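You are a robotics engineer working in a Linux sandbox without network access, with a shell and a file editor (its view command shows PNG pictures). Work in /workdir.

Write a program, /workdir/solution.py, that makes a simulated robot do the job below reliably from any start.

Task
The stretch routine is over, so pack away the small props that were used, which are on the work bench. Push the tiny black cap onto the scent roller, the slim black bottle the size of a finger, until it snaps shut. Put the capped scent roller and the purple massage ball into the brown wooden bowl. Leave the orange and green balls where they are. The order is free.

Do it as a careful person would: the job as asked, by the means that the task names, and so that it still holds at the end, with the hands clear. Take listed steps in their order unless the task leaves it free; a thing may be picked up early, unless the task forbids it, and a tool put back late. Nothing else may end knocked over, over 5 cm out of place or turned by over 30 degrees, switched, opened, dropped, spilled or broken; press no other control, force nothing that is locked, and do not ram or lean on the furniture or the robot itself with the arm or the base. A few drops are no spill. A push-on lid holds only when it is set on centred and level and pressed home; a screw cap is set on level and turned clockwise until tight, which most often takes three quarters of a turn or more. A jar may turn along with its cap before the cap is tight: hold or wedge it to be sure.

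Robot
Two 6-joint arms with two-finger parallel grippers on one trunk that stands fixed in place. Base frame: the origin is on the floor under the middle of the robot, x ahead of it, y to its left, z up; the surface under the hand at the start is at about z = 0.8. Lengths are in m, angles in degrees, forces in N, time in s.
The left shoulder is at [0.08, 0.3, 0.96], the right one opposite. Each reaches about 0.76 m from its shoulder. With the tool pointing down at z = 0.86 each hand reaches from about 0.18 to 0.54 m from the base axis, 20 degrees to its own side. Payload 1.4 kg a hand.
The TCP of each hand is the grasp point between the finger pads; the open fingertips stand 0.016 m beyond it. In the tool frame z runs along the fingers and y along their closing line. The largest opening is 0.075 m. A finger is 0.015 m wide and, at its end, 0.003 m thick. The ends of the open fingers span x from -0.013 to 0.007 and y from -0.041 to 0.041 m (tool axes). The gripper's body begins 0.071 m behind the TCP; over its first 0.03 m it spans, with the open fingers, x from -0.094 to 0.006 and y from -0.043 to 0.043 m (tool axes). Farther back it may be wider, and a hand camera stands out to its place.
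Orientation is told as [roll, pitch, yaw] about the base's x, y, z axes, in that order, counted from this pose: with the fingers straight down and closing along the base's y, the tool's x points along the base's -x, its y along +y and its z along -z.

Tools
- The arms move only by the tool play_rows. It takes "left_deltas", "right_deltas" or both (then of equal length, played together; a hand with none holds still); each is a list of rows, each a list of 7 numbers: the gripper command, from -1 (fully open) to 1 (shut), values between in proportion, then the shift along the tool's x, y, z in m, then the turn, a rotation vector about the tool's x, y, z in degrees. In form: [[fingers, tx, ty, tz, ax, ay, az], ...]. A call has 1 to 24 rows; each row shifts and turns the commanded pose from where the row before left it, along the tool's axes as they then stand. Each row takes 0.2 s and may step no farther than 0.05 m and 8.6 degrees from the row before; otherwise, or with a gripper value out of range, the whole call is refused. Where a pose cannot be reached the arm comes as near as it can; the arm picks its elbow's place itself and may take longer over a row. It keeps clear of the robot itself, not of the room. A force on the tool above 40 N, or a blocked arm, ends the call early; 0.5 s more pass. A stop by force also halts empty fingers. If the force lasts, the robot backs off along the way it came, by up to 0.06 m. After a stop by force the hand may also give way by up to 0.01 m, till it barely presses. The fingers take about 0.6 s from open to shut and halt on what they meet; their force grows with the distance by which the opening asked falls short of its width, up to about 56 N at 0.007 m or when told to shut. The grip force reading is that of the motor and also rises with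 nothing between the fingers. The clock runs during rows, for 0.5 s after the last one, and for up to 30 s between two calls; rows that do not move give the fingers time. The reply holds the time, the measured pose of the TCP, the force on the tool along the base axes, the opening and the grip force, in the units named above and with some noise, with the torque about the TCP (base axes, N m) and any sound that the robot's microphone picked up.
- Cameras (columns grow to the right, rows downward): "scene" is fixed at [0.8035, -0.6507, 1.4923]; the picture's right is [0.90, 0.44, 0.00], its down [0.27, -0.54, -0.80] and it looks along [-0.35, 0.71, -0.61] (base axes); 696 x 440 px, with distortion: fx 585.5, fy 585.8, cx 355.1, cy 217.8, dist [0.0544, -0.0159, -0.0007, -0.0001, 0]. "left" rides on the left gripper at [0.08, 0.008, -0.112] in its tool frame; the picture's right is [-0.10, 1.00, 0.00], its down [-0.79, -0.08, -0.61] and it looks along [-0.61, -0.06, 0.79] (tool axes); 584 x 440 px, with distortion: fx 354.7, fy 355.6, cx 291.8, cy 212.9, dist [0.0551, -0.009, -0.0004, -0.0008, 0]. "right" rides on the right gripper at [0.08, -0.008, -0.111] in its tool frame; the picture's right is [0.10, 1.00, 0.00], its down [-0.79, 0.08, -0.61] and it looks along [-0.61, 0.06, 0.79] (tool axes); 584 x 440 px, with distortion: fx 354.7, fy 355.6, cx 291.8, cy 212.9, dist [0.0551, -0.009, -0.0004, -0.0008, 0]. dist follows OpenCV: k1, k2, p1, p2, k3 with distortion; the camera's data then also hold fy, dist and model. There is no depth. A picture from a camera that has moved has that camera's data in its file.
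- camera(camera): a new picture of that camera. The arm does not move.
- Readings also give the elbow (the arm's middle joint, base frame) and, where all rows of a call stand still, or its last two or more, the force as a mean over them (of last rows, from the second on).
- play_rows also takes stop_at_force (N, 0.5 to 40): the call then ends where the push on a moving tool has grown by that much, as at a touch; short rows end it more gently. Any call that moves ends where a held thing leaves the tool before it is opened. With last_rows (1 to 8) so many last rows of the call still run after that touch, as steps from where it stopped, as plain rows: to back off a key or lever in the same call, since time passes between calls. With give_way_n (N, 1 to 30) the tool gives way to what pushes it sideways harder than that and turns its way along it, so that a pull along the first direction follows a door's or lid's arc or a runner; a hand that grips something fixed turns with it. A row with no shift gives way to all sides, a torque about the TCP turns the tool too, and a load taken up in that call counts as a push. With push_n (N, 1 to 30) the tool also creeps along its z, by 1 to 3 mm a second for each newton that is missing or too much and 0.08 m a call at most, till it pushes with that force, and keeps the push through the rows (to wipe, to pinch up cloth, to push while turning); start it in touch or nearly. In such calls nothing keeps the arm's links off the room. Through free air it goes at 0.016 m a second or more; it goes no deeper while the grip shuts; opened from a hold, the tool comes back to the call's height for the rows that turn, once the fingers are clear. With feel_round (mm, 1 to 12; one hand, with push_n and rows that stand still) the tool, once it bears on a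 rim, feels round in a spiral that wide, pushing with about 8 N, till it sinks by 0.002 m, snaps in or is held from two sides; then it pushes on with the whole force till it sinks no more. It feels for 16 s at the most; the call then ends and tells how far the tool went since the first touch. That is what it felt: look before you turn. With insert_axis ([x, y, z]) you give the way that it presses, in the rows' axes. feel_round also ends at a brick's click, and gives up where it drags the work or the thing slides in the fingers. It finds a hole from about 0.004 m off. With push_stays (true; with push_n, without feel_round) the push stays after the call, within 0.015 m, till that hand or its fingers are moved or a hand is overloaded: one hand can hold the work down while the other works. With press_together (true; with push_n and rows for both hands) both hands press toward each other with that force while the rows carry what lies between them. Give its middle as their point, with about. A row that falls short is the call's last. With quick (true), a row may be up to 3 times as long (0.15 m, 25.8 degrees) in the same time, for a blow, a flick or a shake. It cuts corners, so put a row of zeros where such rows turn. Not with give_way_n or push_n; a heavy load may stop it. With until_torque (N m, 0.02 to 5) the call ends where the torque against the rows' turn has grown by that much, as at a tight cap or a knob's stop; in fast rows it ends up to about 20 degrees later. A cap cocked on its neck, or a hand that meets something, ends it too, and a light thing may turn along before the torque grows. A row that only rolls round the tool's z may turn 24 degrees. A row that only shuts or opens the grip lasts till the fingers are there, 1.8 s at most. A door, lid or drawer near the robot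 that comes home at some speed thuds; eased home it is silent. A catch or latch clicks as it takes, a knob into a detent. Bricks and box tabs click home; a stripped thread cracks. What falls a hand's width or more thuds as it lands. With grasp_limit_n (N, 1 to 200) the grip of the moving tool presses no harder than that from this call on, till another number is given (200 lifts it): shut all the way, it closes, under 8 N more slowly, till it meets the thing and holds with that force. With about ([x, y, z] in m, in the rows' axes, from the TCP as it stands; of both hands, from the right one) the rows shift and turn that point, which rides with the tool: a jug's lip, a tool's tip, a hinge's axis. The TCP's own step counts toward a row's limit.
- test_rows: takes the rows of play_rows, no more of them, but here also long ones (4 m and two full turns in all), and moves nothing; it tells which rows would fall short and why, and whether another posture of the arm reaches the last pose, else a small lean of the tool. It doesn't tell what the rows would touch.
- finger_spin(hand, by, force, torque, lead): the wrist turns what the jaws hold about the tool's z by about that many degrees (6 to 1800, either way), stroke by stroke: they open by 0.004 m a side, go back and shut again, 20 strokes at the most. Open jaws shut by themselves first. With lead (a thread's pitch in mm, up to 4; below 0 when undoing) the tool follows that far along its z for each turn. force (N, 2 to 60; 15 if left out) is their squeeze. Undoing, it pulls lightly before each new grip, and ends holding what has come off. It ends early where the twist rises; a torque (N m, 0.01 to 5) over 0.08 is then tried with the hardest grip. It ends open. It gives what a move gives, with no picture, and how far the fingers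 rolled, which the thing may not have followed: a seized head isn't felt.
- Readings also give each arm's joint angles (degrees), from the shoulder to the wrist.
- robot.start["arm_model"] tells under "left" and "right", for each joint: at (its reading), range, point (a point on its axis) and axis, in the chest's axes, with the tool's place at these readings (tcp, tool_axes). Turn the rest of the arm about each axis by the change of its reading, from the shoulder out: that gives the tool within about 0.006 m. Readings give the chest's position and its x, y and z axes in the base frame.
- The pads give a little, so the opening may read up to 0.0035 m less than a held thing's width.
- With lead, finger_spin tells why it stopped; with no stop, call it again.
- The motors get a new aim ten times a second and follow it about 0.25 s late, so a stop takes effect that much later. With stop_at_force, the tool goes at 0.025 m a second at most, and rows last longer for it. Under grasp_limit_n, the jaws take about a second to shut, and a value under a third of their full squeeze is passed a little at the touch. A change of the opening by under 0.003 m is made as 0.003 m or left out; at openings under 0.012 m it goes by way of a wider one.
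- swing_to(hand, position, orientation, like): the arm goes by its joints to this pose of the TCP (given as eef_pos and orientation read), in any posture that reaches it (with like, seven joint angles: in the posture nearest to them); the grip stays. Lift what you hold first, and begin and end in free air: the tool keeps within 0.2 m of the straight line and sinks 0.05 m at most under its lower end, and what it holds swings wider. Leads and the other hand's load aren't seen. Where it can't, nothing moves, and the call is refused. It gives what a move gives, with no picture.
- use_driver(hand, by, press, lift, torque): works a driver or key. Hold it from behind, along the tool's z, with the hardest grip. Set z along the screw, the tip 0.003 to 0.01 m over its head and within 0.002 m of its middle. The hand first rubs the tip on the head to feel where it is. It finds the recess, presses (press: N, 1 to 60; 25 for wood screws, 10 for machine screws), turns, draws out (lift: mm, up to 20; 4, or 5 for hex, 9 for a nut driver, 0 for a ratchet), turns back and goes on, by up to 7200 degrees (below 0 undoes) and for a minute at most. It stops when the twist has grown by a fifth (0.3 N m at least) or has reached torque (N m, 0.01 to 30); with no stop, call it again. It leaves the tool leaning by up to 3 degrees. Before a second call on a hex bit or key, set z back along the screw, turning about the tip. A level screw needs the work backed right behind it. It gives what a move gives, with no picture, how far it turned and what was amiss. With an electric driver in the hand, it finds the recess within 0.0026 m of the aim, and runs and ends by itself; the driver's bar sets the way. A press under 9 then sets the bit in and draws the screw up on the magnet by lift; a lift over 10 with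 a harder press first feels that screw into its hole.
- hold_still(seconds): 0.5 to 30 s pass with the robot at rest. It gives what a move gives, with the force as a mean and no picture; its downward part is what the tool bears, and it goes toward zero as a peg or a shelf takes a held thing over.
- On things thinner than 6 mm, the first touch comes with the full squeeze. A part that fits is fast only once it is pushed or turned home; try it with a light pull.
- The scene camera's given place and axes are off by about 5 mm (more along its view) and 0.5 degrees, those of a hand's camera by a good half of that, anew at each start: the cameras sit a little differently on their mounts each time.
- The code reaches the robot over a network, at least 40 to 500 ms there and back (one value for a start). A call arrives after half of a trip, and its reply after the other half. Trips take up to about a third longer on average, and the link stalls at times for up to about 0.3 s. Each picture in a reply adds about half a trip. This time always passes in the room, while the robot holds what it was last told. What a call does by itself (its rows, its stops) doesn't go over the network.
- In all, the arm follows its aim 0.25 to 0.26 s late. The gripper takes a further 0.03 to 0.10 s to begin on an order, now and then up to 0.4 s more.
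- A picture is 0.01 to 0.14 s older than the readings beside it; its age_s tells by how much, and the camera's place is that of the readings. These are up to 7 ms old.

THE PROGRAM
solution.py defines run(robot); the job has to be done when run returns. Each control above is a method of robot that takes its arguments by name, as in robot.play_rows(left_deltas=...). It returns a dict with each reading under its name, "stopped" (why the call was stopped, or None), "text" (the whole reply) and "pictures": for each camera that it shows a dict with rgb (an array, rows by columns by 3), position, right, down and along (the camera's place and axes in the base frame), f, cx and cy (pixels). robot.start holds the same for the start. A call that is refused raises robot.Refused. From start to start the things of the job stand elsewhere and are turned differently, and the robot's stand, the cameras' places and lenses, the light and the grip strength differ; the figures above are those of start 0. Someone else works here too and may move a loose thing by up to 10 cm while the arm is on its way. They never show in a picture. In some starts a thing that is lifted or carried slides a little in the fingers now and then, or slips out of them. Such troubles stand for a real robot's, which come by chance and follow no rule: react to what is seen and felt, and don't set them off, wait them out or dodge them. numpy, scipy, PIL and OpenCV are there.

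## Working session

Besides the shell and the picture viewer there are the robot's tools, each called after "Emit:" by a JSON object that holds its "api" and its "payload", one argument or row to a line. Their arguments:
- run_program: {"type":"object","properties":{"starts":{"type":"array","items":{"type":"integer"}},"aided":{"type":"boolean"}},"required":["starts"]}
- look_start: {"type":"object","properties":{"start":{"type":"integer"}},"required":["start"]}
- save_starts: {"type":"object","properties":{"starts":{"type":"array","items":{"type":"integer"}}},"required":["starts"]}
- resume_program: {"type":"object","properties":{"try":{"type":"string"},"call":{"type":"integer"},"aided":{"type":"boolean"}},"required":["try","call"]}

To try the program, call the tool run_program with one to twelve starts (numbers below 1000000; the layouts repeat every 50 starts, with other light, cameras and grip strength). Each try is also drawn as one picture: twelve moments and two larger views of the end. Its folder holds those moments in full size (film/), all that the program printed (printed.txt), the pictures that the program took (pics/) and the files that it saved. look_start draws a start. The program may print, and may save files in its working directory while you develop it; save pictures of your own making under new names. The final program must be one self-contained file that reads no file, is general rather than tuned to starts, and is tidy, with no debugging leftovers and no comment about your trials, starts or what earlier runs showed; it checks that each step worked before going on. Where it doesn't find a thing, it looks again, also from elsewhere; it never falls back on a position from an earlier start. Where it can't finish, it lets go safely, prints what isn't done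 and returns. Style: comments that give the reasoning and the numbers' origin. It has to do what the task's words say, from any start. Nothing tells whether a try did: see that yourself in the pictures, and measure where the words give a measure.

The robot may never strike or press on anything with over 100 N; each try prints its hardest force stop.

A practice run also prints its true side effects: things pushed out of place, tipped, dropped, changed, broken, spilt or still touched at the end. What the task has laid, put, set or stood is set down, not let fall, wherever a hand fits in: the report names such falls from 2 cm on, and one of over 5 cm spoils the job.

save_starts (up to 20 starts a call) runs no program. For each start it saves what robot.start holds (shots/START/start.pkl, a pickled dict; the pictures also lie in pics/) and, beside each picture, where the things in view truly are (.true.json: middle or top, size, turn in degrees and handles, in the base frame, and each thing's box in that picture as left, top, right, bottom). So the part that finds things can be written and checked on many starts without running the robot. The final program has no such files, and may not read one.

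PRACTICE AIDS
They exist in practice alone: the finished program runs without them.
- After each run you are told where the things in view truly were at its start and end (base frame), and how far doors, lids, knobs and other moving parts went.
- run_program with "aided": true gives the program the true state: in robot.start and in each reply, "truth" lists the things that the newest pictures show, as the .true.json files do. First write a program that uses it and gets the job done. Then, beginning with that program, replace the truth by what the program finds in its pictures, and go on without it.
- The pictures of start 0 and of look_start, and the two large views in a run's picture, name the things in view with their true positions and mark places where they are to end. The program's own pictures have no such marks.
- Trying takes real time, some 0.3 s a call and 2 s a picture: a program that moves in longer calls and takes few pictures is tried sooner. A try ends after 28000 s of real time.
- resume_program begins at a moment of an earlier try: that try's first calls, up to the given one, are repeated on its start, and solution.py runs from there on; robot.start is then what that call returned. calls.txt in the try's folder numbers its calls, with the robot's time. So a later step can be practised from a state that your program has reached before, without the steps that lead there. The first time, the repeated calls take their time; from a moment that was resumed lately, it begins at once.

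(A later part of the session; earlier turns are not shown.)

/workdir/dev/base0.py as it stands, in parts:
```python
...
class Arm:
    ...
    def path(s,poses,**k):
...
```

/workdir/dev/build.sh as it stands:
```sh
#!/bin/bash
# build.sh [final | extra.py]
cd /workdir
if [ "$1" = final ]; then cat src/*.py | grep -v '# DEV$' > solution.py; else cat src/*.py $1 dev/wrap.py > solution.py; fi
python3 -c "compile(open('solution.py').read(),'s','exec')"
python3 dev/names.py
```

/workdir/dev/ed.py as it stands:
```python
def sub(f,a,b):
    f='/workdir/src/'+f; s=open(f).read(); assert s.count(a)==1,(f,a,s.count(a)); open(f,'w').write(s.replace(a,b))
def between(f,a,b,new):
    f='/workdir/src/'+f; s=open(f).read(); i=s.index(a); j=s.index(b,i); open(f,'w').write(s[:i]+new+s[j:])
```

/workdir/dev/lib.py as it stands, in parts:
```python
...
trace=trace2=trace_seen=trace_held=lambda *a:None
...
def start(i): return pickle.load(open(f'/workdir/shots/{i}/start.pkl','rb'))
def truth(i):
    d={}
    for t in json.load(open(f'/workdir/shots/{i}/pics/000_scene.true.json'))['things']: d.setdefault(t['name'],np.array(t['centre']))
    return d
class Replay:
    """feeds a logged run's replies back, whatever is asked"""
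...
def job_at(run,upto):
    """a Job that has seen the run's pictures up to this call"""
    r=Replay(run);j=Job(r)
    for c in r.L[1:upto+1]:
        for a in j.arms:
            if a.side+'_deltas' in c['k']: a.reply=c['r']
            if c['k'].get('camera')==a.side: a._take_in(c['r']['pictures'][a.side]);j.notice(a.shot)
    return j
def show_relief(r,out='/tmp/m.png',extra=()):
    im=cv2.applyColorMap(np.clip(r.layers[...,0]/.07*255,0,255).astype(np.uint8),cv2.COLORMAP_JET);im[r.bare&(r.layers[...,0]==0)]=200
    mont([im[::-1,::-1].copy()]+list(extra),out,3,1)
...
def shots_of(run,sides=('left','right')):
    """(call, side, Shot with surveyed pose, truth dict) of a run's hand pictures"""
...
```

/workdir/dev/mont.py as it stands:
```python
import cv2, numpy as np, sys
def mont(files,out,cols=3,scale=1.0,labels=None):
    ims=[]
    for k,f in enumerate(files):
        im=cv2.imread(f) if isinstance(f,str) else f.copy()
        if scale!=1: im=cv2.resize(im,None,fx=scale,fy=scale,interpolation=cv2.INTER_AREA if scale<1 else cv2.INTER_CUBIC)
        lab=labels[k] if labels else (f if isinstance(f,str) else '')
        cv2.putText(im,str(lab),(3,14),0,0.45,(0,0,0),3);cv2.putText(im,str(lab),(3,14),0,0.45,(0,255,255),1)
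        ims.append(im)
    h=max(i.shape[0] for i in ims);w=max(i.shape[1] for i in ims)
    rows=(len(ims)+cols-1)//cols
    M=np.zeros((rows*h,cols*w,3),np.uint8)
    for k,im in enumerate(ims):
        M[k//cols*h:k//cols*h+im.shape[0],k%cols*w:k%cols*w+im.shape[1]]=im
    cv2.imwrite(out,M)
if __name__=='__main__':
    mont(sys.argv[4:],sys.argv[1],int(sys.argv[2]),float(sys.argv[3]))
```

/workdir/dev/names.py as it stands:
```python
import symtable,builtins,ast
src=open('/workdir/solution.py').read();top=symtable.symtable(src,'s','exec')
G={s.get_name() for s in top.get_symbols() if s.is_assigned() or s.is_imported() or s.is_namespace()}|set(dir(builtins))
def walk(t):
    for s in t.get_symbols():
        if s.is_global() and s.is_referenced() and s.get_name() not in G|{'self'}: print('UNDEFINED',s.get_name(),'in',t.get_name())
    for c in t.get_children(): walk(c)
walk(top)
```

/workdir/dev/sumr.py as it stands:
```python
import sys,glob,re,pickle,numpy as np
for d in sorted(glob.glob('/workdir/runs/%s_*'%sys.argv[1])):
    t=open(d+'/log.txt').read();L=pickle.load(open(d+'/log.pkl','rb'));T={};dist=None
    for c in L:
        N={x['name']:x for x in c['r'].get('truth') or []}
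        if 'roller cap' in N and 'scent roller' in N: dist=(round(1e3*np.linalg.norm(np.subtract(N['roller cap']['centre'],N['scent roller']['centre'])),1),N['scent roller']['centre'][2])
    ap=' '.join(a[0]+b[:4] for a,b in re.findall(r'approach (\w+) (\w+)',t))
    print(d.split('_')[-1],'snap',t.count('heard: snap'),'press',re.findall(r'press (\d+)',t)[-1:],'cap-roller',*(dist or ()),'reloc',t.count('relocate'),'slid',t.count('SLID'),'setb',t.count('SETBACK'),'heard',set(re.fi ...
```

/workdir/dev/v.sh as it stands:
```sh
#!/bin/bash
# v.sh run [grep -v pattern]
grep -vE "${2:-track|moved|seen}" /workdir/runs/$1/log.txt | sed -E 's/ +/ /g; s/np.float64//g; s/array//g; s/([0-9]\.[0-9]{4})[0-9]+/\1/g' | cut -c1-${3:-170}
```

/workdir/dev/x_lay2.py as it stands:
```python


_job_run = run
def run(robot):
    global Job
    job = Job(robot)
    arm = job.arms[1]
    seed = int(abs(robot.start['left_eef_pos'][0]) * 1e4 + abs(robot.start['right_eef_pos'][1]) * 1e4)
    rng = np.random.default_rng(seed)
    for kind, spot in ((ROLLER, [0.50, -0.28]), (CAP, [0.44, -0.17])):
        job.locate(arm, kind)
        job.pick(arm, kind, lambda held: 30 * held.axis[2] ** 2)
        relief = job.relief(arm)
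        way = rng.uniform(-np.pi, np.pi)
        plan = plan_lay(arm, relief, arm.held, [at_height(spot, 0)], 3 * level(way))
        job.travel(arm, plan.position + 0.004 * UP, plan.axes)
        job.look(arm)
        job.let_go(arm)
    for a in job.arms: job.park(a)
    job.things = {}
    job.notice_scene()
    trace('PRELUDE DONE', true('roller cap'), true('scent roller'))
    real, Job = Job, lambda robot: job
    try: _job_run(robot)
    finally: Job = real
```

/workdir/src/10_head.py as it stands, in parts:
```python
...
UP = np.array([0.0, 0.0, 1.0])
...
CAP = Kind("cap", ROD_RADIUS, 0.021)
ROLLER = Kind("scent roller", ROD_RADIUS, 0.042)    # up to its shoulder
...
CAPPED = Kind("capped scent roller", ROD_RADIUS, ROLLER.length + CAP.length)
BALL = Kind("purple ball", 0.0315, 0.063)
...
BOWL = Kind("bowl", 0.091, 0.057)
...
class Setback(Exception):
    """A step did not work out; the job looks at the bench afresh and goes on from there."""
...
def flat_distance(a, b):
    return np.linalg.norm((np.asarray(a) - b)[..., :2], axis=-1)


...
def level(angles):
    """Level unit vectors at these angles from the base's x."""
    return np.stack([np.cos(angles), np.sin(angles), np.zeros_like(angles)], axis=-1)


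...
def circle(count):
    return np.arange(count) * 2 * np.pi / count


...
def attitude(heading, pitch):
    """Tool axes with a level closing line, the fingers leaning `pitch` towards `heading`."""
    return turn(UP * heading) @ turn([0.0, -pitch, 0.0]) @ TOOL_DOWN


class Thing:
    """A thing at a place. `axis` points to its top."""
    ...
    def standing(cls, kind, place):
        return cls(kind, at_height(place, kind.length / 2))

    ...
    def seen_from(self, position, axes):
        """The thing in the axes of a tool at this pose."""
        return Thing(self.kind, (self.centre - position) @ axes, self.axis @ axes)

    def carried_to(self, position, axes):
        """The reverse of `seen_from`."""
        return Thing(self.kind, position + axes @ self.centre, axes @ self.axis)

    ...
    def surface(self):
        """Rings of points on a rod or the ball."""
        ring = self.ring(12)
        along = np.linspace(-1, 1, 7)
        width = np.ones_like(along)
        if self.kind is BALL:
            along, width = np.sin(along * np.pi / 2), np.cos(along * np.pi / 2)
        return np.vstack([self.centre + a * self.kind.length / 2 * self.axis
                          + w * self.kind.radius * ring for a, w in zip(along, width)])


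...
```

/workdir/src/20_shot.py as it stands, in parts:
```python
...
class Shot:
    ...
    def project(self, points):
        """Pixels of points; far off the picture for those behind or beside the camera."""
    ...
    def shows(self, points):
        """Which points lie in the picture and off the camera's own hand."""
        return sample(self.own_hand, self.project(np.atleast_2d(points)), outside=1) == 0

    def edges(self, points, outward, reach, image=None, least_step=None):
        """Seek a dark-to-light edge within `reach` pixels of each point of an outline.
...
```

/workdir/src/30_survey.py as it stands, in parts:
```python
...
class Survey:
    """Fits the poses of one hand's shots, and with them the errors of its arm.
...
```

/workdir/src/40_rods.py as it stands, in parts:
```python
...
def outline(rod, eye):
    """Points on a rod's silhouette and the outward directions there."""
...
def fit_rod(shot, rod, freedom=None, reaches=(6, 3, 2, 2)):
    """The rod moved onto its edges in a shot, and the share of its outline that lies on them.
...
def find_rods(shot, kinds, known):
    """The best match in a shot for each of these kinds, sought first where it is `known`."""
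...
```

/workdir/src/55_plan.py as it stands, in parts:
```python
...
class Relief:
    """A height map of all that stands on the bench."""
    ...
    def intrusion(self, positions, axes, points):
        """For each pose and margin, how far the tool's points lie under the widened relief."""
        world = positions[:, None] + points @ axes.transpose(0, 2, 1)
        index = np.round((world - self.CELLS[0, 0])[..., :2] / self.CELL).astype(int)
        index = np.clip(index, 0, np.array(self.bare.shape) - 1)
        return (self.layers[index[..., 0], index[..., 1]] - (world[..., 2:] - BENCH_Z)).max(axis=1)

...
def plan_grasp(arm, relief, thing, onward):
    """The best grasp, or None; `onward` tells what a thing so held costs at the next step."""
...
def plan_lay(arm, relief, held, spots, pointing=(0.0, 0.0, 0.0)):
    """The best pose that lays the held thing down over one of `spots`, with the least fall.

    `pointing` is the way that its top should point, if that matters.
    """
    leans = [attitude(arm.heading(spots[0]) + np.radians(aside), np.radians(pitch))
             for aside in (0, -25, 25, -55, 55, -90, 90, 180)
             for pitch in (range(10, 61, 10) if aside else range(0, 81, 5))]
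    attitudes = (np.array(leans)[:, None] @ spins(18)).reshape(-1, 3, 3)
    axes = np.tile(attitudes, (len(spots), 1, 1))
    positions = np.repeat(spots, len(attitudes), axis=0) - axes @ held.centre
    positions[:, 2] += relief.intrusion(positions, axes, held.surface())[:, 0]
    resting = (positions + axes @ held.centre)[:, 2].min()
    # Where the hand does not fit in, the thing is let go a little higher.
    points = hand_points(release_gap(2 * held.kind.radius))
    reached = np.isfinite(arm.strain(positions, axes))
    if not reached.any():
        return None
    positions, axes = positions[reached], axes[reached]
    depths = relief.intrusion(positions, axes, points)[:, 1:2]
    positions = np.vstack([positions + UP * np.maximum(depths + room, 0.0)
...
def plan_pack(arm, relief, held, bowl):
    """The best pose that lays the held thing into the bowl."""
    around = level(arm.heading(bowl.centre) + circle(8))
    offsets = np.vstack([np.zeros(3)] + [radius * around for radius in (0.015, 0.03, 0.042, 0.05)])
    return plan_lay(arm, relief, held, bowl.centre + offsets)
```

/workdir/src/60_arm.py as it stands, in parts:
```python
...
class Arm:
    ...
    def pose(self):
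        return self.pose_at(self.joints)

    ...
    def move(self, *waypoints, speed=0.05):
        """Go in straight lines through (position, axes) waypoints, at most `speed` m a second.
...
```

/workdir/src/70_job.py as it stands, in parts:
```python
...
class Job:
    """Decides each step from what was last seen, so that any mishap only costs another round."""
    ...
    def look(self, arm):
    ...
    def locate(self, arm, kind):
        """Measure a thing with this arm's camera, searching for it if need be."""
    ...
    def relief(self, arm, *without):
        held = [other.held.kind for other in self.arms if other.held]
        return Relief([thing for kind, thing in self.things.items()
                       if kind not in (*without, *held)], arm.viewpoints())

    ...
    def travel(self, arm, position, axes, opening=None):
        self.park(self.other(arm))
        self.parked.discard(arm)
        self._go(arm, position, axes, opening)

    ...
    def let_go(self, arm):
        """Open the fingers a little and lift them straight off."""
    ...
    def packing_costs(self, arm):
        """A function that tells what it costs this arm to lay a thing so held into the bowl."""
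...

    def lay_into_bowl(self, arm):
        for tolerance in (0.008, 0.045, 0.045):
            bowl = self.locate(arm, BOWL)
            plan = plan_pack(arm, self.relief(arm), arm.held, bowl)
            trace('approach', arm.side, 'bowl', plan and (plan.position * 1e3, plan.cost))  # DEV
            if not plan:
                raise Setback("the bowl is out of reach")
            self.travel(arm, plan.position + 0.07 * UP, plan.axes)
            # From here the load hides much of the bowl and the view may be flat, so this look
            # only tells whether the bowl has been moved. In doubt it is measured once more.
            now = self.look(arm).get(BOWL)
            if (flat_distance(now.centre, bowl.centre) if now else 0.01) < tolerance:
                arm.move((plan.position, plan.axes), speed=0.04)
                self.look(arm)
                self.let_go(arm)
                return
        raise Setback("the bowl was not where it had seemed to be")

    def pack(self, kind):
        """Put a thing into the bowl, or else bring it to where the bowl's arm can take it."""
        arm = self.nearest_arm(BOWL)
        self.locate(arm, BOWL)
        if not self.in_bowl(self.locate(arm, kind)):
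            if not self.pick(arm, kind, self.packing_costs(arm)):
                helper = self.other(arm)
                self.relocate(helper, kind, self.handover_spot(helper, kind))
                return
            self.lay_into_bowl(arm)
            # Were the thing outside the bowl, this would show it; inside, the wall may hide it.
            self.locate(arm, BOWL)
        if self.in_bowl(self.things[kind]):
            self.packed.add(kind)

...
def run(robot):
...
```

View /workdir/runs/024_start55/film.png

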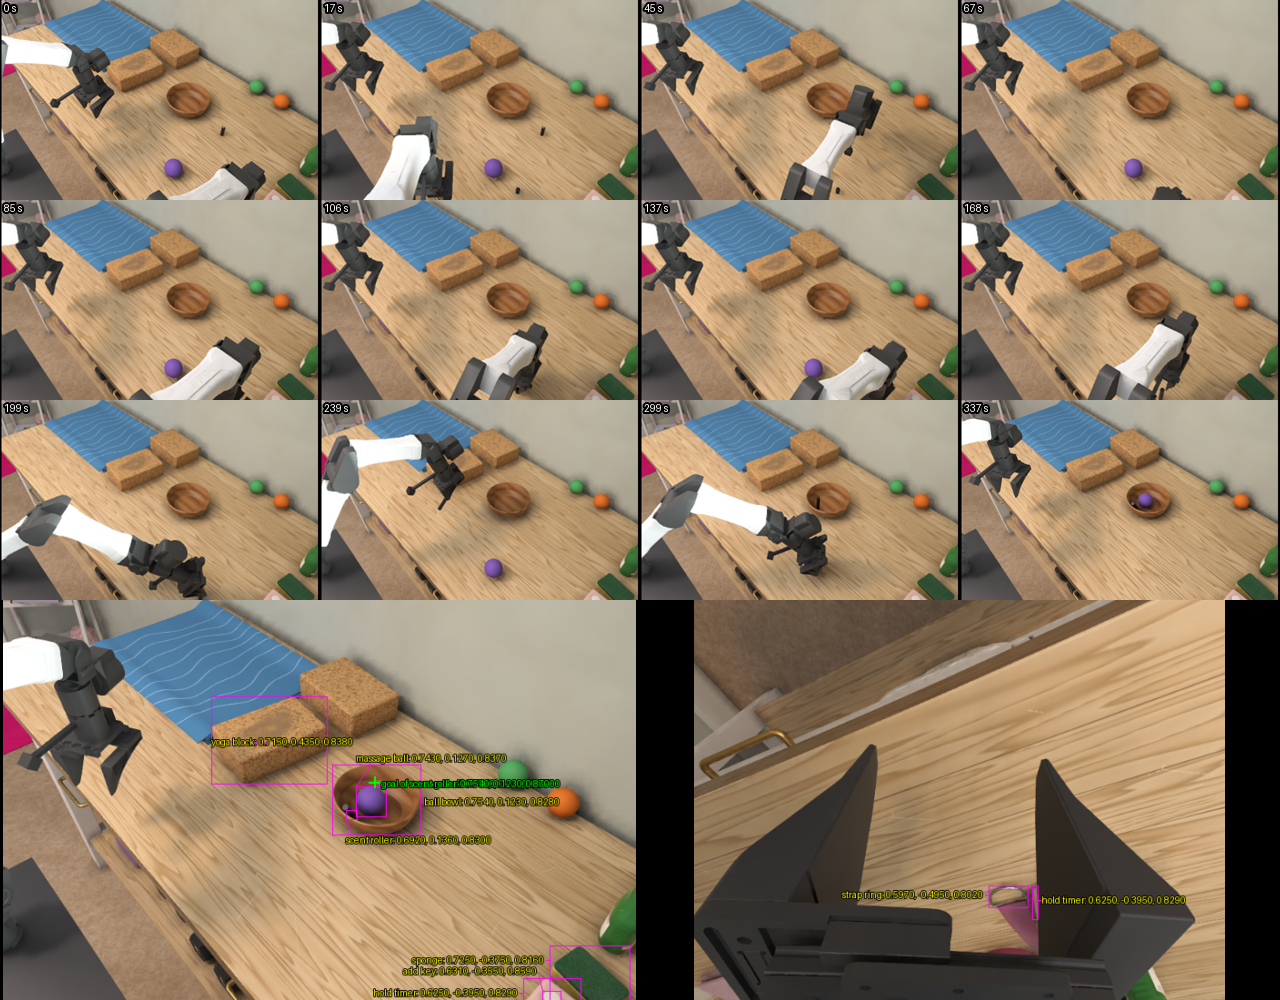

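```bash
cd /workdir; dev/v.sh 024_start55 'track|seen' 170 | sed -n '/\[14[3-8] /p'; cd dev; cat > t32.py <<'E'
from lib import *
b=Thing(BALL,[.72,.129,.864],np.array([-0.64,0,-0.77])@attitude(-.26,np.radians(60)).T)
r=Relief([Thing.standing(CAPPED,[.712,.133])],[])
print('ball-vs-roller intrusion',r.intrusion(np.zeros((1,3)),np.eye(3)[None],b.surface()))
B=np.array([[.08,.3,0],[.08,-.3,0]])
for n in ('scent roller','roller cap','massage ball','ball bowl'):
    d=sorted((round(float(flat_distance(B,truth(i)[n]).min()),3),i) for i in range(40) if n in truth(i));print(n,d[:2],d[-8:])
E
python3 t32.py
```

```text
[143 307s] HELD true-est [-7.4 2.9 -2.8] tilt 22 22 z [0.882, 0.973] gap 0.0569 tied True
[143 307s] lay fall 0.0267 25.1469
[143 307s] approach left bowl (([720.25, 128.99, 859.2 ]), (25.1469))
[144 312s] moved [-1.3 1. 0.4] q [14. 64. 44. 10. 90. -3.] F -0.4
[145 312s] HELD true-est [-12. 7.3 -5.8] tilt 29 29 z [0.879, 0.977] gap 0.0569 tied False
[146 318s] moved [10.3 -2. 39.6] q [14. 67. 52. -6. 90. -4.] F 3.4
[147 318s] HELD true-est [-10. 6.4 -3.4] tilt 35 35 z [0.848, 0.951] gap 0.0569 tied False
[147 318s] HELD true-est [-10. 6.4 -3.4] tilt 35 35 z [0.848, 0.951] gap 0.0569 tied False
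ball-vs-roller intrusion [[0.03 0.03 0.03 0.03]]
scent roller [(0.316, 26), (0.329, 30)] [(0.606, 21), (0.61, 34), (0.612, 9), (0.62, 39), (0.626, 23), (0.657, 18), (0.685, 27), (0.7, 5)]
roller cap [(0.33, 1), (0.345, 6)] [(0.44, 9), (0.44, 21), (0.44, 27), (0.44, 36), (0.457, 16), (0.488, 22), (0.523, 18), (0.585, 4)]
massage ball [(0.331, 37), (0.344, 0)] [(0.521, 1), (0.536, 24), (0.553, 16), (0.568, 14), (0.596, 27), (0.605, 20), (0.638, 33), (0.649, 39)]
ball bowl [(0.302, 12), (0.312, 26)] [(0.632, 27), (0.634, 33), (0.637, 20), (0.641, 19), (0.67, 9), (0.67, 18), (0.697, 5), (0.741, 24)]
```

```bash
cd /workdir/dev; cat >> lib.py <<'E'
def replay_job(name,upto):
    """the Job as it was when the run made call upto+1"""
    keep=[];init=Job.__init__
    def spy(s,r): keep.append(s);init(s,r)
    Job.__init__=spy
    try: run(Replay(name,upto))
    except Replay.End: pass
    finally: Job.__init__=init
    print('replayed to',keep[0].robot.k-1)
    return keep[0]
E
cat > t32.py <<'E'
from lib import *
j=replay_job('024_start55',143);a=j.arms[0]
for k,t in j.things.items(): print(k.name,t.centre*1e3,t.axis)
r=j.relief(a);p=plan_pack(a,r,a.held,j.things[BOWL]);print(p.position*1e3)
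b=a.held.carried_to(p.position,p.axes);s=b.surface()
print(np.sort(flat_distance(s,j.things[CAPPED].centre))[:4]*1e3, r.intrusion(np.zeros((1,3)),np.eye(3)[None],s)*1e3)
j.robot=None
for a in j.arms: a.robot=None
E
time python3 t32.py
```

```text
Setback: the scent roller is out of reach.
replayed to 143
purple ball [493.03 -76.65 831.5 ] [0. 0. 1.]
bowl [761.67 118.16 828.5 ] [0. 0. 1.]
capped scent roller [714.7  131.07 831.5 ] [0. 0. 1.]
[720.25 128.99 859.2 ]
[6.76 7.46 8.73 9.06] [[-24.98  31.91  31.91  31.91]]
real	0m36.760s
user	0m36.948s
sys	0m2.246s
```

```bash
cd /workdir/dev; cat > /tmp/e.py <<'E'
import sys;sys.path.insert(0,'/workdir/dev')
from ed import *
sub('10_head.py','''        """Rings of points on a rod or the ball."""
        ring = self.ring(12)
        along = np.linspace(-1, 1, 7)
        width = np.ones_like(along)
        if self.kind is BALL:
            along, width = np.sin(along * np.pi / 2), np.cos(along * np.pi / 2)
''','''        """Rings of points on a rod or the ball, so close that no rod fits between them."""
        ring, along, width = self.ring(12), np.linspace(-1, 1, 7), np.ones(7)
        if self.kind is BALL:
            latitudes = np.linspace(-np.pi / 2, np.pi / 2, 13)
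            ring, along, width = self.ring(24), np.sin(latitudes), np.cos(latitudes)
''')
sub('55_plan.py','''    axes = np.tile(attitudes, (len(spots), 1, 1))
    positions = np.repeat(spots, len(attitudes), axis=0) - axes @ held.centre
    positions[:, 2] += relief.intrusion(positions, axes, held.surface())[:, 0]
''','''    if held.kind is not BALL:
        # Leaning by less than 25 degrees a rod might stay standing, and be in the way.
        attitudes = attitudes[np.abs(attitudes[:, 2] @ held.axis) < 0.9]
    axes = np.tile(attitudes, (len(spots), 1, 1))
    positions = np.vstack([over + UP * relief.intrusion(over, attitudes, held.surface())[:, :1]
                           for over in np.asarray(spots)[:, None] - attitudes @ held.centre])
''')
between('70_job.py','    def lay_into_bowl','    def pack(self','''    def lay_into_bowl(self, arm):
        for attempt in range(5):
            bowl = self.locate(arm, BOWL)
            plan = plan_pack(arm, self.relief(arm), arm.held, bowl)
            trace('approach', arm.side, 'bowl', plan and (plan.position * 1e3, plan.cost))  # DEV
            if not plan:
                break
            self.travel(arm, plan.position + 0.07 * UP, plan.axes)
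            # From here the load hides much of the bowl and the view may be flat, so this look
            # only tells whether the bowl has been moved. In doubt it is measured once more.
            now = self.look(arm).get(BOWL)
            moved = flat_distance(now.centre, bowl.centre) if now else 0.01
            if moved > (0.045 if attempt else 0.008):
                continue
            arm.move((plan.position, plan.axes), speed=0.04)
            self.look(arm)
            if arm.pose[0][2] < plan.position[2] + 0.015:
                self.let_go(arm)
                return
            trace('BLOCKED')  # DEV
            # Held up on the way down: whatever is in the bowl already must be right there.
            for kind in self.packed:
                self.things[kind] = Thing.standing(kind, arm.held.carried_to(*arm.pose).centre)
        raise Setback(f"the {arm.held.kind.name} could not be brought down into the bowl")

''')
E
python3 /tmp/e.py; cat > t33.py <<'E'
from lib import *
# planned falls for far bowls, over handover spots, with nominal and start-5 arm errors
j=job_at('024_start55',104);a=j.arms[0];print('errors',np.degrees(a.survey.errors[:8]),a.survey.errors[8:]*1e3)
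e5=a.survey.errors.copy()
for name,e in (('s5',e5),('nom',Survey.ERROR_MEAN.copy())):
  a.survey.errors=e;a.slack=np.zeros(3);a.twist=np.eye(3)
  for d in (.67,.70,.72,.74,.76):
    bowl=Thing.standing(BOWL,a.base+d*level(-.26));j.things={BOWL:bowl};on=j.packing_costs(a);out=[]
    for spot in ([.49,-.2],[.46,-.09],[.46,0.]):
        t0=time.time();th=Thing.standing(CAPPED,spot);g=plan_grasp(a,Relief([],[]),th,on)
        if not g: out.append(None);continue
        h=th.seen_from(g.position,g.axes);p=plan_pack(a,Relief([bowl],[]),h,bowl);c=h.carried_to(p.position,p.axes)
        out.append('cost %.0f fall %.0f az %.2f %.0fs'%(g.cost,(c.centre[2]-.8128)*1e3,c.axis[2],time.time()-t0))
    h=Thing(BALL,[-.005,0,-.001]);t0=time.time();p=plan_pack(a,Relief([bowl],[]),h,bowl)
    print(name,d,out,'ball',p and round((h.carried_to(p.position,p.axes).centre[2]-.8375)*1e3),'%.1fs'%(time.time()-t0))
E
python3 t33.py
```

```text
errors [ 0.    0.49 -1.47 -6.19 -0.43  4.13  0.03 -1.17] [-0.   0.  -0.7]
s5 0.67 ['cost 20 fall 19 az 0.65 2s', 'cost 17 fall 18 az 0.60 4s', 'cost 10 fall 5 az 0.17 5s'] ball 4 1.0s
s5 0.7 ['cost 25 fall 23 az 0.83 2s', 'cost 20 fall 23 az 0.83 4s', 'cost 17 fall 22 az 0.77 5s'] ball 14 0.9s
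s5 0.72 ['cost 30 fall 27 az 0.83 1s', 'cost 21 fall 24 az 0.87 3s', 'cost 18 fall 22 az 0.77 4s'] ball 19 0.9s
s5 0.74 ['cost 40 fall 31 az 0.81 1s', 'cost 22 fall 24 az 0.87 3s', 'cost 21 fall 22 az 0.77 4s'] ball 23 0.9s
s5 0.76 ['cost 48 fall 34 az 0.81 1s', 'cost 26 fall 25 az 0.87 3s', 'cost 26 fall 25 az 0.87 4s'] ball 39 0.9s
nom 0.67 ['cost 14 fall 15 az 0.51 3s', 'cost 8 fall 5 az 0.17 5s', 'cost 7 fall 5 az 0.17 4s'] ball 4 1.0s
nom 0.7 ['cost 19 fall 19 az 0.65 3s', 'cost 11 fall 7 az 0.09 7s', 'cost 8 fall 8 az 0.26 4s'] ball 4 0.9s
nom 0.72 ['cost 22 fall 24 az 0.85 2s', 'cost 16 fall 13 az 0.09 7s', 'cost 11 fall 13 az 0.42 3s'] ball 10 1.0s
nom 0.74 ['cost 25 fall 25 az 0.83 2s', 'cost 19 fall 23 az 0.82 6s', 'cost 15 fall 13 az 0.42 3s'] ball 14 0.9s
nom 0.76 ['cost 26 fall 26 az 0.90 2s', 'cost 20 fall 23 az 0.82 6s', 'cost 17 fall 20 az 0.71 3s'] ball 21 0.9s
```

```bash
cd /workdir/dev; cat > t34.py <<'E'
from lib import *
class R: start=start(0)
j=Job(R);a=j.arms[1];a.slack=np.zeros(3);a.twist=np.eye(3);rel=Relief([],[])
for w in (-7,-3.5,0,3.5,6):
    a.survey.errors=Survey.ERROR_MEAN.copy();a.survey.errors[3]=np.radians(w);o=[]
    for kind in (ROLLER,CAP,BALL):
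        lo,hi=.5,.85
        for _ in range(8):
            d=(lo+hi)/2
            if plan_grasp(a,rel,Thing.standing(kind,a.base+d*level(.3)),lambda h:0.): lo=d
            else: hi=d
        o.append('%s %.3f'%(kind.name,lo))
    print(w,o)
T=[truth(i) for i in range(40)]
print(sorted((int(t['scent roller'][0]*1e3),int(t['scent roller'][1]*1e3)) for t in T))
E
python3 t34.py; cd ..; dev/build.sh dev/x_lay2.py
```

```text
-7 ['scent roller 0.696', 'cap 0.680', 'purple ball 0.671']
-3.5 ['scent roller 0.712', 'cap 0.697', 'purple ball 0.687']
0 ['scent roller 0.727', 'cap 0.712', 'purple ball 0.702']
3.5 ['scent roller 0.727', 'cap 0.712', 'purple ball 0.702']
6 ['scent roller 0.726', 'cap 0.711', 'purple ball 0.701']
[(368, -170), (374, -120), (382, -170), (384, -170), (422, -170), (503, -238), (529, -92), (542, -197), (547, -109), (550, -269), (550, -236), (569, -41), (576, -157), (579, -116), (580, -118), (582, -269), (584, -170), (585, -198), (603, -257), (607, -88), (618, -211), (621, -220), (625, -113), (627, -30), (629, -143), (640, -180), (640, -174), (642, -93), (651, -233), (652, -131), (653, -244), (662, -208), (667, -82), (669, -9), (672, -275), (677, -167), (681, -222), (695, -221), (743, -74), (747, -146)]
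```

Emit:
{"api": "run_program", "payload": {
  "starts": [0,6,12],
  "aided": true
}}

```text
start 0: the program ran to its end; ended at 509 s after 268 calls; force stops 0; side effects: none; picture: runs/025_start0/film.png
truly, at the start (base frame, m): scent roller middle [0.55, -0.236, 0.824], turned 177.0 degrees; massage ball middle [0.339, 0.073, 0.831], turned -151.0 degrees; ball bowl middle [0.621, 0.145, 0.828], turned 44.0 degrees; add key middle [0.581, -0.305, 0.859], slid to -0.0 (shut 0.0, open 0.002); hold timer middle [0.575, -0.345, 0.829], turned -90.0 degrees; roller cap middle [0.45, -0.12, 0.81], turned 0.0 degrees; sponge middle [0.675, -0.325, 0.816]; yoga block middle [0.665, 0.485, 0.838], turned -9.0 degrees; mat spray trigger middle [0.76, -0.319, 0.98], turned to -0.0 degrees (shut 0.0, open 20.0); stretch strap middle [0.731, -0.499, 0.819], its own corners [[0.568, -0.465, 0.802], [0.761, -0.52, 0.801], [0.761, -0.52, 0.841], [0.568, -0.425, 0.802]], 21% lying open; mat spray middle [0.79, -0.315, 0.912], turned 8.0 degrees
truly, at the end (base frame, m): scent roller middle [0.643, 0.14, 0.813], turned 75.0 degrees; massage ball middle [0.579, 0.157, 0.837], turned -107.0 degrees; ball bowl middle [0.621, 0.145, 0.828], turned 44.0 degrees; strap ring middle [0.547, -0.445, 0.802], turned 0.0 degrees; hold timer middle [0.576, -0.346, 0.829], turned -91.0 degrees; add key middle [0.583, -0.306, 0.859], slid to -0.0 (shut 0.0, open 0.002); yoga block middle [0.665, 0.485, 0.838], turned -9.0 degrees; sponge middle [0.675, -0.325, 0.816]; right bench drawer middle [0.5, -0.697, 0.668], slid to 0.0 (shut 0.0, open 0.36); roller cap middle [0.615, 0.148, 0.813], turned -105.0 degrees
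truly, parts that move: add key slides from 0 (shut) to 2 (open) mm: -0 at the start, -0 to -0 on the way, -0 at the end; mat spray trigger turns from 0 (shut) to 20 (open) degrees: -0 at the start, -0 to -0 on the way, -0 at the end; clear key slides from 0 (shut) to 2 (open) mm: -0 at the start, -0 to -0 on the way, -0 at the end; start key slides from 0 (shut) to 2 (open) mm: -0 at the start, -0 to -0 on the way, -0 at the end; middle bench drawer slides from 0 (shut) to 360 (open) mm: 0 at the start, 0 to 0 on the way, 0 at the end; right bench drawer slides from 0 (shut) to 360 (open) mm: 0 at the start, 0 to 0 on the way, 0 at the end

start 6: the program ran to its end; ended at 806 s after 348 calls; force stops 0; side effects: none; picture: runs/025_start6/film.png
truly, at the start (base frame, m): scent roller middle [0.503, -0.238, 0.824], turned 70.0 degrees; massage ball middle [0.382, -0.058, 0.831], turned -154.0 degrees; ball bowl middle [0.616, 0.183, 0.828], turned -1.0 degrees; add key middle [0.531, -0.355, 0.859], slid to -0.0 (shut 0.0, open 0.002); roller cap middle [0.4, -0.17, 0.81], turned 0.0 degrees; start key middle [0.531, -0.395, 0.859], slid to -0.0 (shut 0.0, open 0.002); hold timer middle [0.525, -0.395, 0.829], turned -90.0 degrees; clear key middle [0.531, -0.435, 0.859], slid to -0.0 (shut 0.0, open 0.002); strap ring middle [0.497, -0.495, 0.802], turned 0.0 degrees; sponge middle [0.625, -0.375, 0.816]; yoga block middle [0.615, 0.435, 0.838], turned -9.0 degrees; mat spray trigger middle [0.71, -0.369, 0.98], turned to -0.0 degrees (shut 0.0, open 20.0); mat spray middle [0.74, -0.365, 0.912], turned 8.0 degrees; stretch strap middle [0.681, -0.549, 0.819], its own corners [[0.518, -0.515, 0.802], [0.711, -0.57, 0.801], [0.711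, -0.57, 0.841], [0.518, -0.475, 0.802]], 21% lying open
truly, at the end (base frame, m): scent roller middle [0.496, -0.281, 0.807], turned -35.0 degrees; massage ball middle [0.614, 0.186, 0.837], turned -120.0 degrees; ball bowl middle [0.616, 0.183, 0.828], turned -1.0 degrees; clear key middle [0.531, -0.435, 0.859], slid to -0.0 (shut 0.0, open 0.002); start key middle [0.531, -0.395, 0.859], slid to -0.0 (shut 0.0, open 0.002); strap ring middle [0.497, -0.495, 0.802], turned 0.0 degrees; hold timer middle [0.525, -0.395, 0.829], turned -90.0 degrees; add key middle [0.531, -0.355, 0.859], slid to -0.0 (shut 0.0, open 0.002); roller cap middle [0.442, -0.167, 0.807], turned 168.0 degrees; yoga block middle [0.615, 0.435, 0.838], turned -9.0 degrees; sponge middle [0.625, -0.375, 0.816]; mat spray trigger middle [0.71, -0.369, 0.98], turned to -0.0 degrees (shut 0.0, open 20.0); stretch strap middle [0.681, -0.549, 0.819], its own corners [[0.518, -0.515, 0.802], [0.711, -0.57, 0.801], [0.711, -0.57, 0.841], [0.518, -0.475, 0.802]], 21% lying open; resistance band middle [0.626, -0.704, 0.802], its own corners [[0.497, -0.785, 0.8], [0.69, -0.745, 0.805], [0.684, -0.628, 0.803], [0.491, -0.667, 0.8]], 29% lying open; right bench drawer middle [0.45, -0.747, 0.668], slid to 0.0 (shut 0.0, open 0.36); mat spray middle [0.74, -0.365, 0.912], turned 8.0 degrees
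truly, parts that move: add key slides from 0 (shut) to 2 (open) mm: -0 at the start, -0 to -0 on the way, -0 at the end; start key slides from 0 (shut) to 2 (open) mm: -0 at the start, -0 to -0 on the way, -0 at the end; clear key slides from 0 (shut) to 2 (open) mm: -0 at the start, -0 to -0 on the way, -0 at the end; mat spray trigger turns from 0 (shut) to 20 (open) degrees: -0 at the start, -0 to -0 on the way, -0 at the end; right bench drawer slides from 0 (shut) to 360 (open) mm: 0 at the start, 0 to 0 on the way, 0 at the end
Setback: the scent roller was not where it had seemed to be.
Setback: the scent roller was not where it had seemed to be.
Setback: the scent roller was not where it had seemed to be.
Setback: the scent roller was not where it had seemed to be.
Setback: the scent roller was not where it had seemed to be.
Setback: the scent roller was not where it had seemed to be.
Not done: the scent roller is neither capped nor in the bowl.

start 12: the program ran to its end; ended at 562 s after 261 calls; force stops 0; side effects: none; picture: runs/025_start12/film.png
truly, at the start (base frame, m): scent roller middle [0.374, -0.12, 0.824], turned 0.0 degrees; massage ball middle [0.424, 0.064, 0.831], turned -80.0 degrees; ball bowl middle [0.374, 0.23, 0.828], turned 0.0 degrees; add key middle [0.581, -0.305, 0.859], slid to -0.0 (shut 0.0, open 0.002); start key middle [0.581, -0.345, 0.859], slid to -0.0 (shut 0.0, open 0.002); hold timer middle [0.575, -0.345, 0.829], turned -90.0 degrees; roller cap middle [0.45, -0.12, 0.81], turned 0.0 degrees; clear key middle [0.581, -0.385, 0.859], slid to -0.0 (shut 0.0, open 0.002); strap ring middle [0.547, -0.445, 0.802], turned 0.0 degrees; sponge middle [0.675, -0.325, 0.816]; yoga block middle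 [0.665, 0.485, 0.838], turned -9.0 degrees; stretch strap middle [0.731, -0.499, 0.819], its own corners [[0.568, -0.465, 0.802], [0.761, -0.52, 0.801], [0.761, -0.52, 0.841], [0.568, -0.425, 0.802]], 21% lying open; massage ball middle [0.754, -0.09, 0.831], turned 0.0 degrees; massage ball middle [0.754, 0.03, 0.831], turned 0.0 degrees
truly, at the end (base frame, m): scent roller middle [0.339, 0.208, 0.813], turned -117.0 degrees; massage ball middle [0.386, 0.243, 0.837], turned -53.0 degrees; ball bowl middle [0.374, 0.23, 0.828], turned 0.0 degrees; roller cap middle [0.365, 0.195, 0.813], turned -117.0 degrees; strap ring middle [0.547, -0.445, 0.802], turned 0.0 degrees; clear key middle [0.581, -0.385, 0.859], slid to -0.0 (shut 0.0, open 0.002); start key middle [0.581, -0.345, 0.859], slid to -0.0 (shut 0.0, open 0.002); hold timer middle [0.575, -0.345, 0.829], turned -90.0 degrees; add key middle [0.581, -0.305, 0.859], slid to -0.0 (shut 0.0, open 0.002); yoga block middle [0.665, 0.485, 0.838], turned -9.0 degrees; sponge middle [0.675, -0.325, 0.816]; right bench drawer middle [0.5, -0.697, 0.668], slid to 0.0 (shut 0.0, open 0.36)
truly, parts that move: add key slides from 0 (shut) to 2 (open) mm: -0 at the start, -0 to -0 on the way, -0 at the end; start key slides from 0 (shut) to 2 (open) mm: -0 at the start, -0 to -0 on the way, -0 at the end; clear key slides from 0 (shut) to 2 (open) mm: -0 at the start, -0 to -0 on the way, -0 at the end; middle bench drawer slides from 0 (shut) to 360 (open) mm: 0 at the start, 0 to 0 on the way, 0 at the end; mat spray trigger turns from 0 (shut) to 20 (open) degrees: -0 at the start, -0 to -0 on the way, -0 at the end; right bench drawer slides from 0 (shut) to 360 (open) mm: 0 at the start, 0 to 0 on the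 way, 0 at the end
Setback: the scent roller was not where it had seemed to be.
```

```bash
cd /workdir; python3 dev/sumr.py 025 | cut -c1-330; for s in 6; do dev/v.sh 025_start$s 'track|moved|locate r' 150 | sed -n '/PRELUDE/,$p' | head -32; done
```

```text
start0 snap 1 press ['24'] cap-roller 29.1 0.813 reloc 4 slid 1 setb 0 heard set() falls [9, 3, 3, 4, 5, 3] | rscen rcap rscen rscen rscen rcap rcap rcap rscen lcapp lbowl lpurp lbowl
start12 snap 1 press ['24'] cap-roller 29.1 0.813 reloc 3 slid 0 setb 1 heard set() falls [8, 3, 10, 5] | rscen rcap rscen rscen rscen rscen rscen rscen rcap rcap rscen rscen lcapp lbowl lpurp lbowl
start6 snap 0 press [] cap-roller 126.1 0.807 reloc 6 slid 0 setb 6 heard set() falls [5, 3, 0] | rscen rcap rscen rscen rscen rscen rscen rscen rscen rscen rscen rscen rscen rscen rscen rscen rscen lpurp lbowl rscen rscen rscen rscen rscen rscen rscen rscen rscen rscen rscen rscen rscen rscen rscen
[42 90s] PRELUDE DONE {'name': 'roller cap', 'centre': [0.442, -0.167, 0.807], 'size': [0.014, 0.014, 0.021], 'yaw': 168.0, 'tilt': 90, 'foot_top_z': 
[42 90s] ROUND ['cap', 'purple ball']
[44 94s] seen scent LYING[ 498. -279.] e[2. 2.]; cap LYING[ 443. -167.] e[1. 0.];
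[46 98s] seen purple[384. -57.] e[2. 1.]; cap LYING[ 443. -167.] e[ 1. -0.]; scent LYING[ 499. -279.] e[3. 2.];
[46 98s] relocate scent roller [ 0.47 -0.09 0.8 ]
[48 101s] seen scent LYING[ 498. -279.] e[2. 2.]; cap LYING[ 443. -167.] e[ 1. -0.];
[50 104s] seen purple[384. -55.] e[2. 3.]; cap LYING[ 443. -167.] e[ 1. -0.]; scent LYING[ 499. -279.] e[3. 2.];
[52 108s] seen scent LYING[ 499. -279.] e[3. 2.];
[52 108s] approach right scent roller (([ 487.48, -283.79, 816.38]), (12.9055))
[55 115s] seen scent LYING[ 499. -278.] e[3. 3.];
[55 115s] approach right scent roller (([ 500.32, -266.46, 816.38]), (15.7029))
[59 127s] seen scent LYING[ 498. -280.] e[2. 1.];
[59 127s] approach right scent roller (([ 487.11, -284.59, 816.38]), (12.0829))
[63 136s] seen scent LYING[ 499. -279.] e[3. 2.];
[65 140s] seen
[68 148s] seen scent LYING[ 498. -279.] e[2. 2.]; cap LYING[ 443. -167.] e[ 1. -0.];
[68 148s] approach right scent roller (([ 487.2 , -283.68, 816.38]), (12.0957))
[71 154s] seen scent LYING[ 499. -279.] e[3. 2.];
[73 158s] seen
[76 166s] seen scent LYING[ 498. -279.] e[2. 2.]; cap LYING[ 443. -167.] e[ 1. -0.];
[76 166s] approach right scent roller (([ 487.23, -283.65, 816.38]), (12.0993))
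[79 173s] seen scent LYING[ 499. -278.] e[3. 3.];
[81 176s] seen
[81 176s] SETBACK the scent roller was not where it had seemed to be
[81 176s] ROUND ['cap', 'purple ball']
[84 184s] seen scent LYING[ 498. -279.] e[2. 2.]; cap LYING[ 443. -167.] e[ 1. -0.];
[86 187s] seen purple[385. -56.] e[3. 2.]; cap LYING[ 443. -167.] e[ 1. -0.]; scent LYING[ 499. -278.] e[3. 3.];
[86 187s] relocate scent roller [ 0.47 -0.09 0.8 ]
[88 191s] seen scent LYING[ 498. -279.] e[2. 2.]; cap LYING[ 443. -167.] e[ 1. -0.];
[90 194s] seen purple[384. -55.] e[2. 3.]; scent LYING[ 499. -279.] e[3. 2.]; cap LYING[ 443. -167.] e[ 1. -0.];
[92 198s] seen scent LYING[ 498. -279.] e[2. 2.];
[92 198s] approach right scent roller (([ 487.25, -283.69, 816.38]), (12.0970))
```

```bash
cd /workdir; dev/v.sh 025_start12 'track|moved|locate r' 110 | sed -n '/PRELUDE/,$p' | sed -n 8,24p; cd dev; cat > t35.py <<'E'
from lib import *
ims=[];labs=[]
for name,ks in (('025_start6',(52,55,59,63,65)),('025_start12',range(54,90))):
  prev={};n=0
  for k,side,s,T in shots_of(name,('right',)):
    if k>42 and k<=max(ks):
        f=find_rods(s,[ROLLER,CAP],prev)
        if k in ks and (name=='025_start6' or (ROLLER not in f and n<3)):
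            n+=1
            rod,on=fit_rod(s,(f if ROLLER in f else prev)[ROLLER],reaches=(10,6,3,2,2))
            pts,out=outline(rod,s.origin);nn,m,ff=s.edges(pts,out,2);sh=s.shows(pts)
            c=s.project(rod.centre).astype(int);im=cv2.resize(s.rgb[...,::-1],None,fx=2,fy=2)
            for p,g,h in zip(s.project(pts),ff&(abs(m)<1.5),sh): cv2.circle(im,tuple((2*p+.5).round().astype(int)),1,(0,255,0) if g and h else (0,0,255) if h else (255,0,0),-1)
            ims.append(cv2.getRectSubPix(im,(300,300),tuple(map(float,2*c))));labs.append('%d %.2f %s'%(k,on,rod.axis[:2].round(1)))
        prev|=f
mont(ims,'/tmp/m.png',4,1,labs)
E
python3 t35.py
```

```text
[50 101s] seen scent LYING[ 503. -284.] e[0. 3.]; cap LYING[ 440. -168.] e[-0. 1.];
[52 104s] seen purple[421. 69.] e[-3. 5.]; scent LYING[ 503. -284.] e[0. 3.]; cap LYING[ 440. -168.] e[-0. 1.]
[54 108s] seen scent LYING[ 503. -284.] e[0. 3.];
[54 108s] approach right scent roller (([ 501.4 , -295.8 , 816.38]), (17.0332))
[57 117s] seen cap LYING[ 439. -167.] e[-1. 2.];
[60 125s] seen scent LYING[ 503. -284.] e[-0. 3.]; cap LYING[ 440. -168.] e[-0. 1.];
[60 125s] approach right scent roller (([ 501.13, -295.65, 816.38]), (17.0506))
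[63 133s] seen cap LYING[ 440. -168.] e[-0. 1.];
[66 141s] seen scent LYING[ 503. -284.] e[-0. 3.]; cap LYING[ 440. -168.] e[-0. 1.];
[66 141s] approach right scent roller (([ 501.12, -295.71, 816.38]), (17.0503))
[69 149s] seen cap LYING[ 440. -168.] e[-0. 1.];
[72 157s] seen scent LYING[ 503. -284.] e[-0. 3.]; cap LYING[ 440. -168.] e[-0. 1.];
[72 157s] approach right scent roller (([ 501.12, -295.8 , 816.38]), (17.0570))
[75 165s] seen cap LYING[ 440. -168.] e[-0. 1.];
[78 174s] seen scent LYING[ 503. -284.] e[-0. 3.]; cap LYING[ 440. -168.] e[-0. 1.];
[78 174s] approach right scent roller (([ 500.99, -295.77, 816.38]), (17.0364))
[81 182s] seen cap LYING[ 440. -168.] e[-0. 1.];
```

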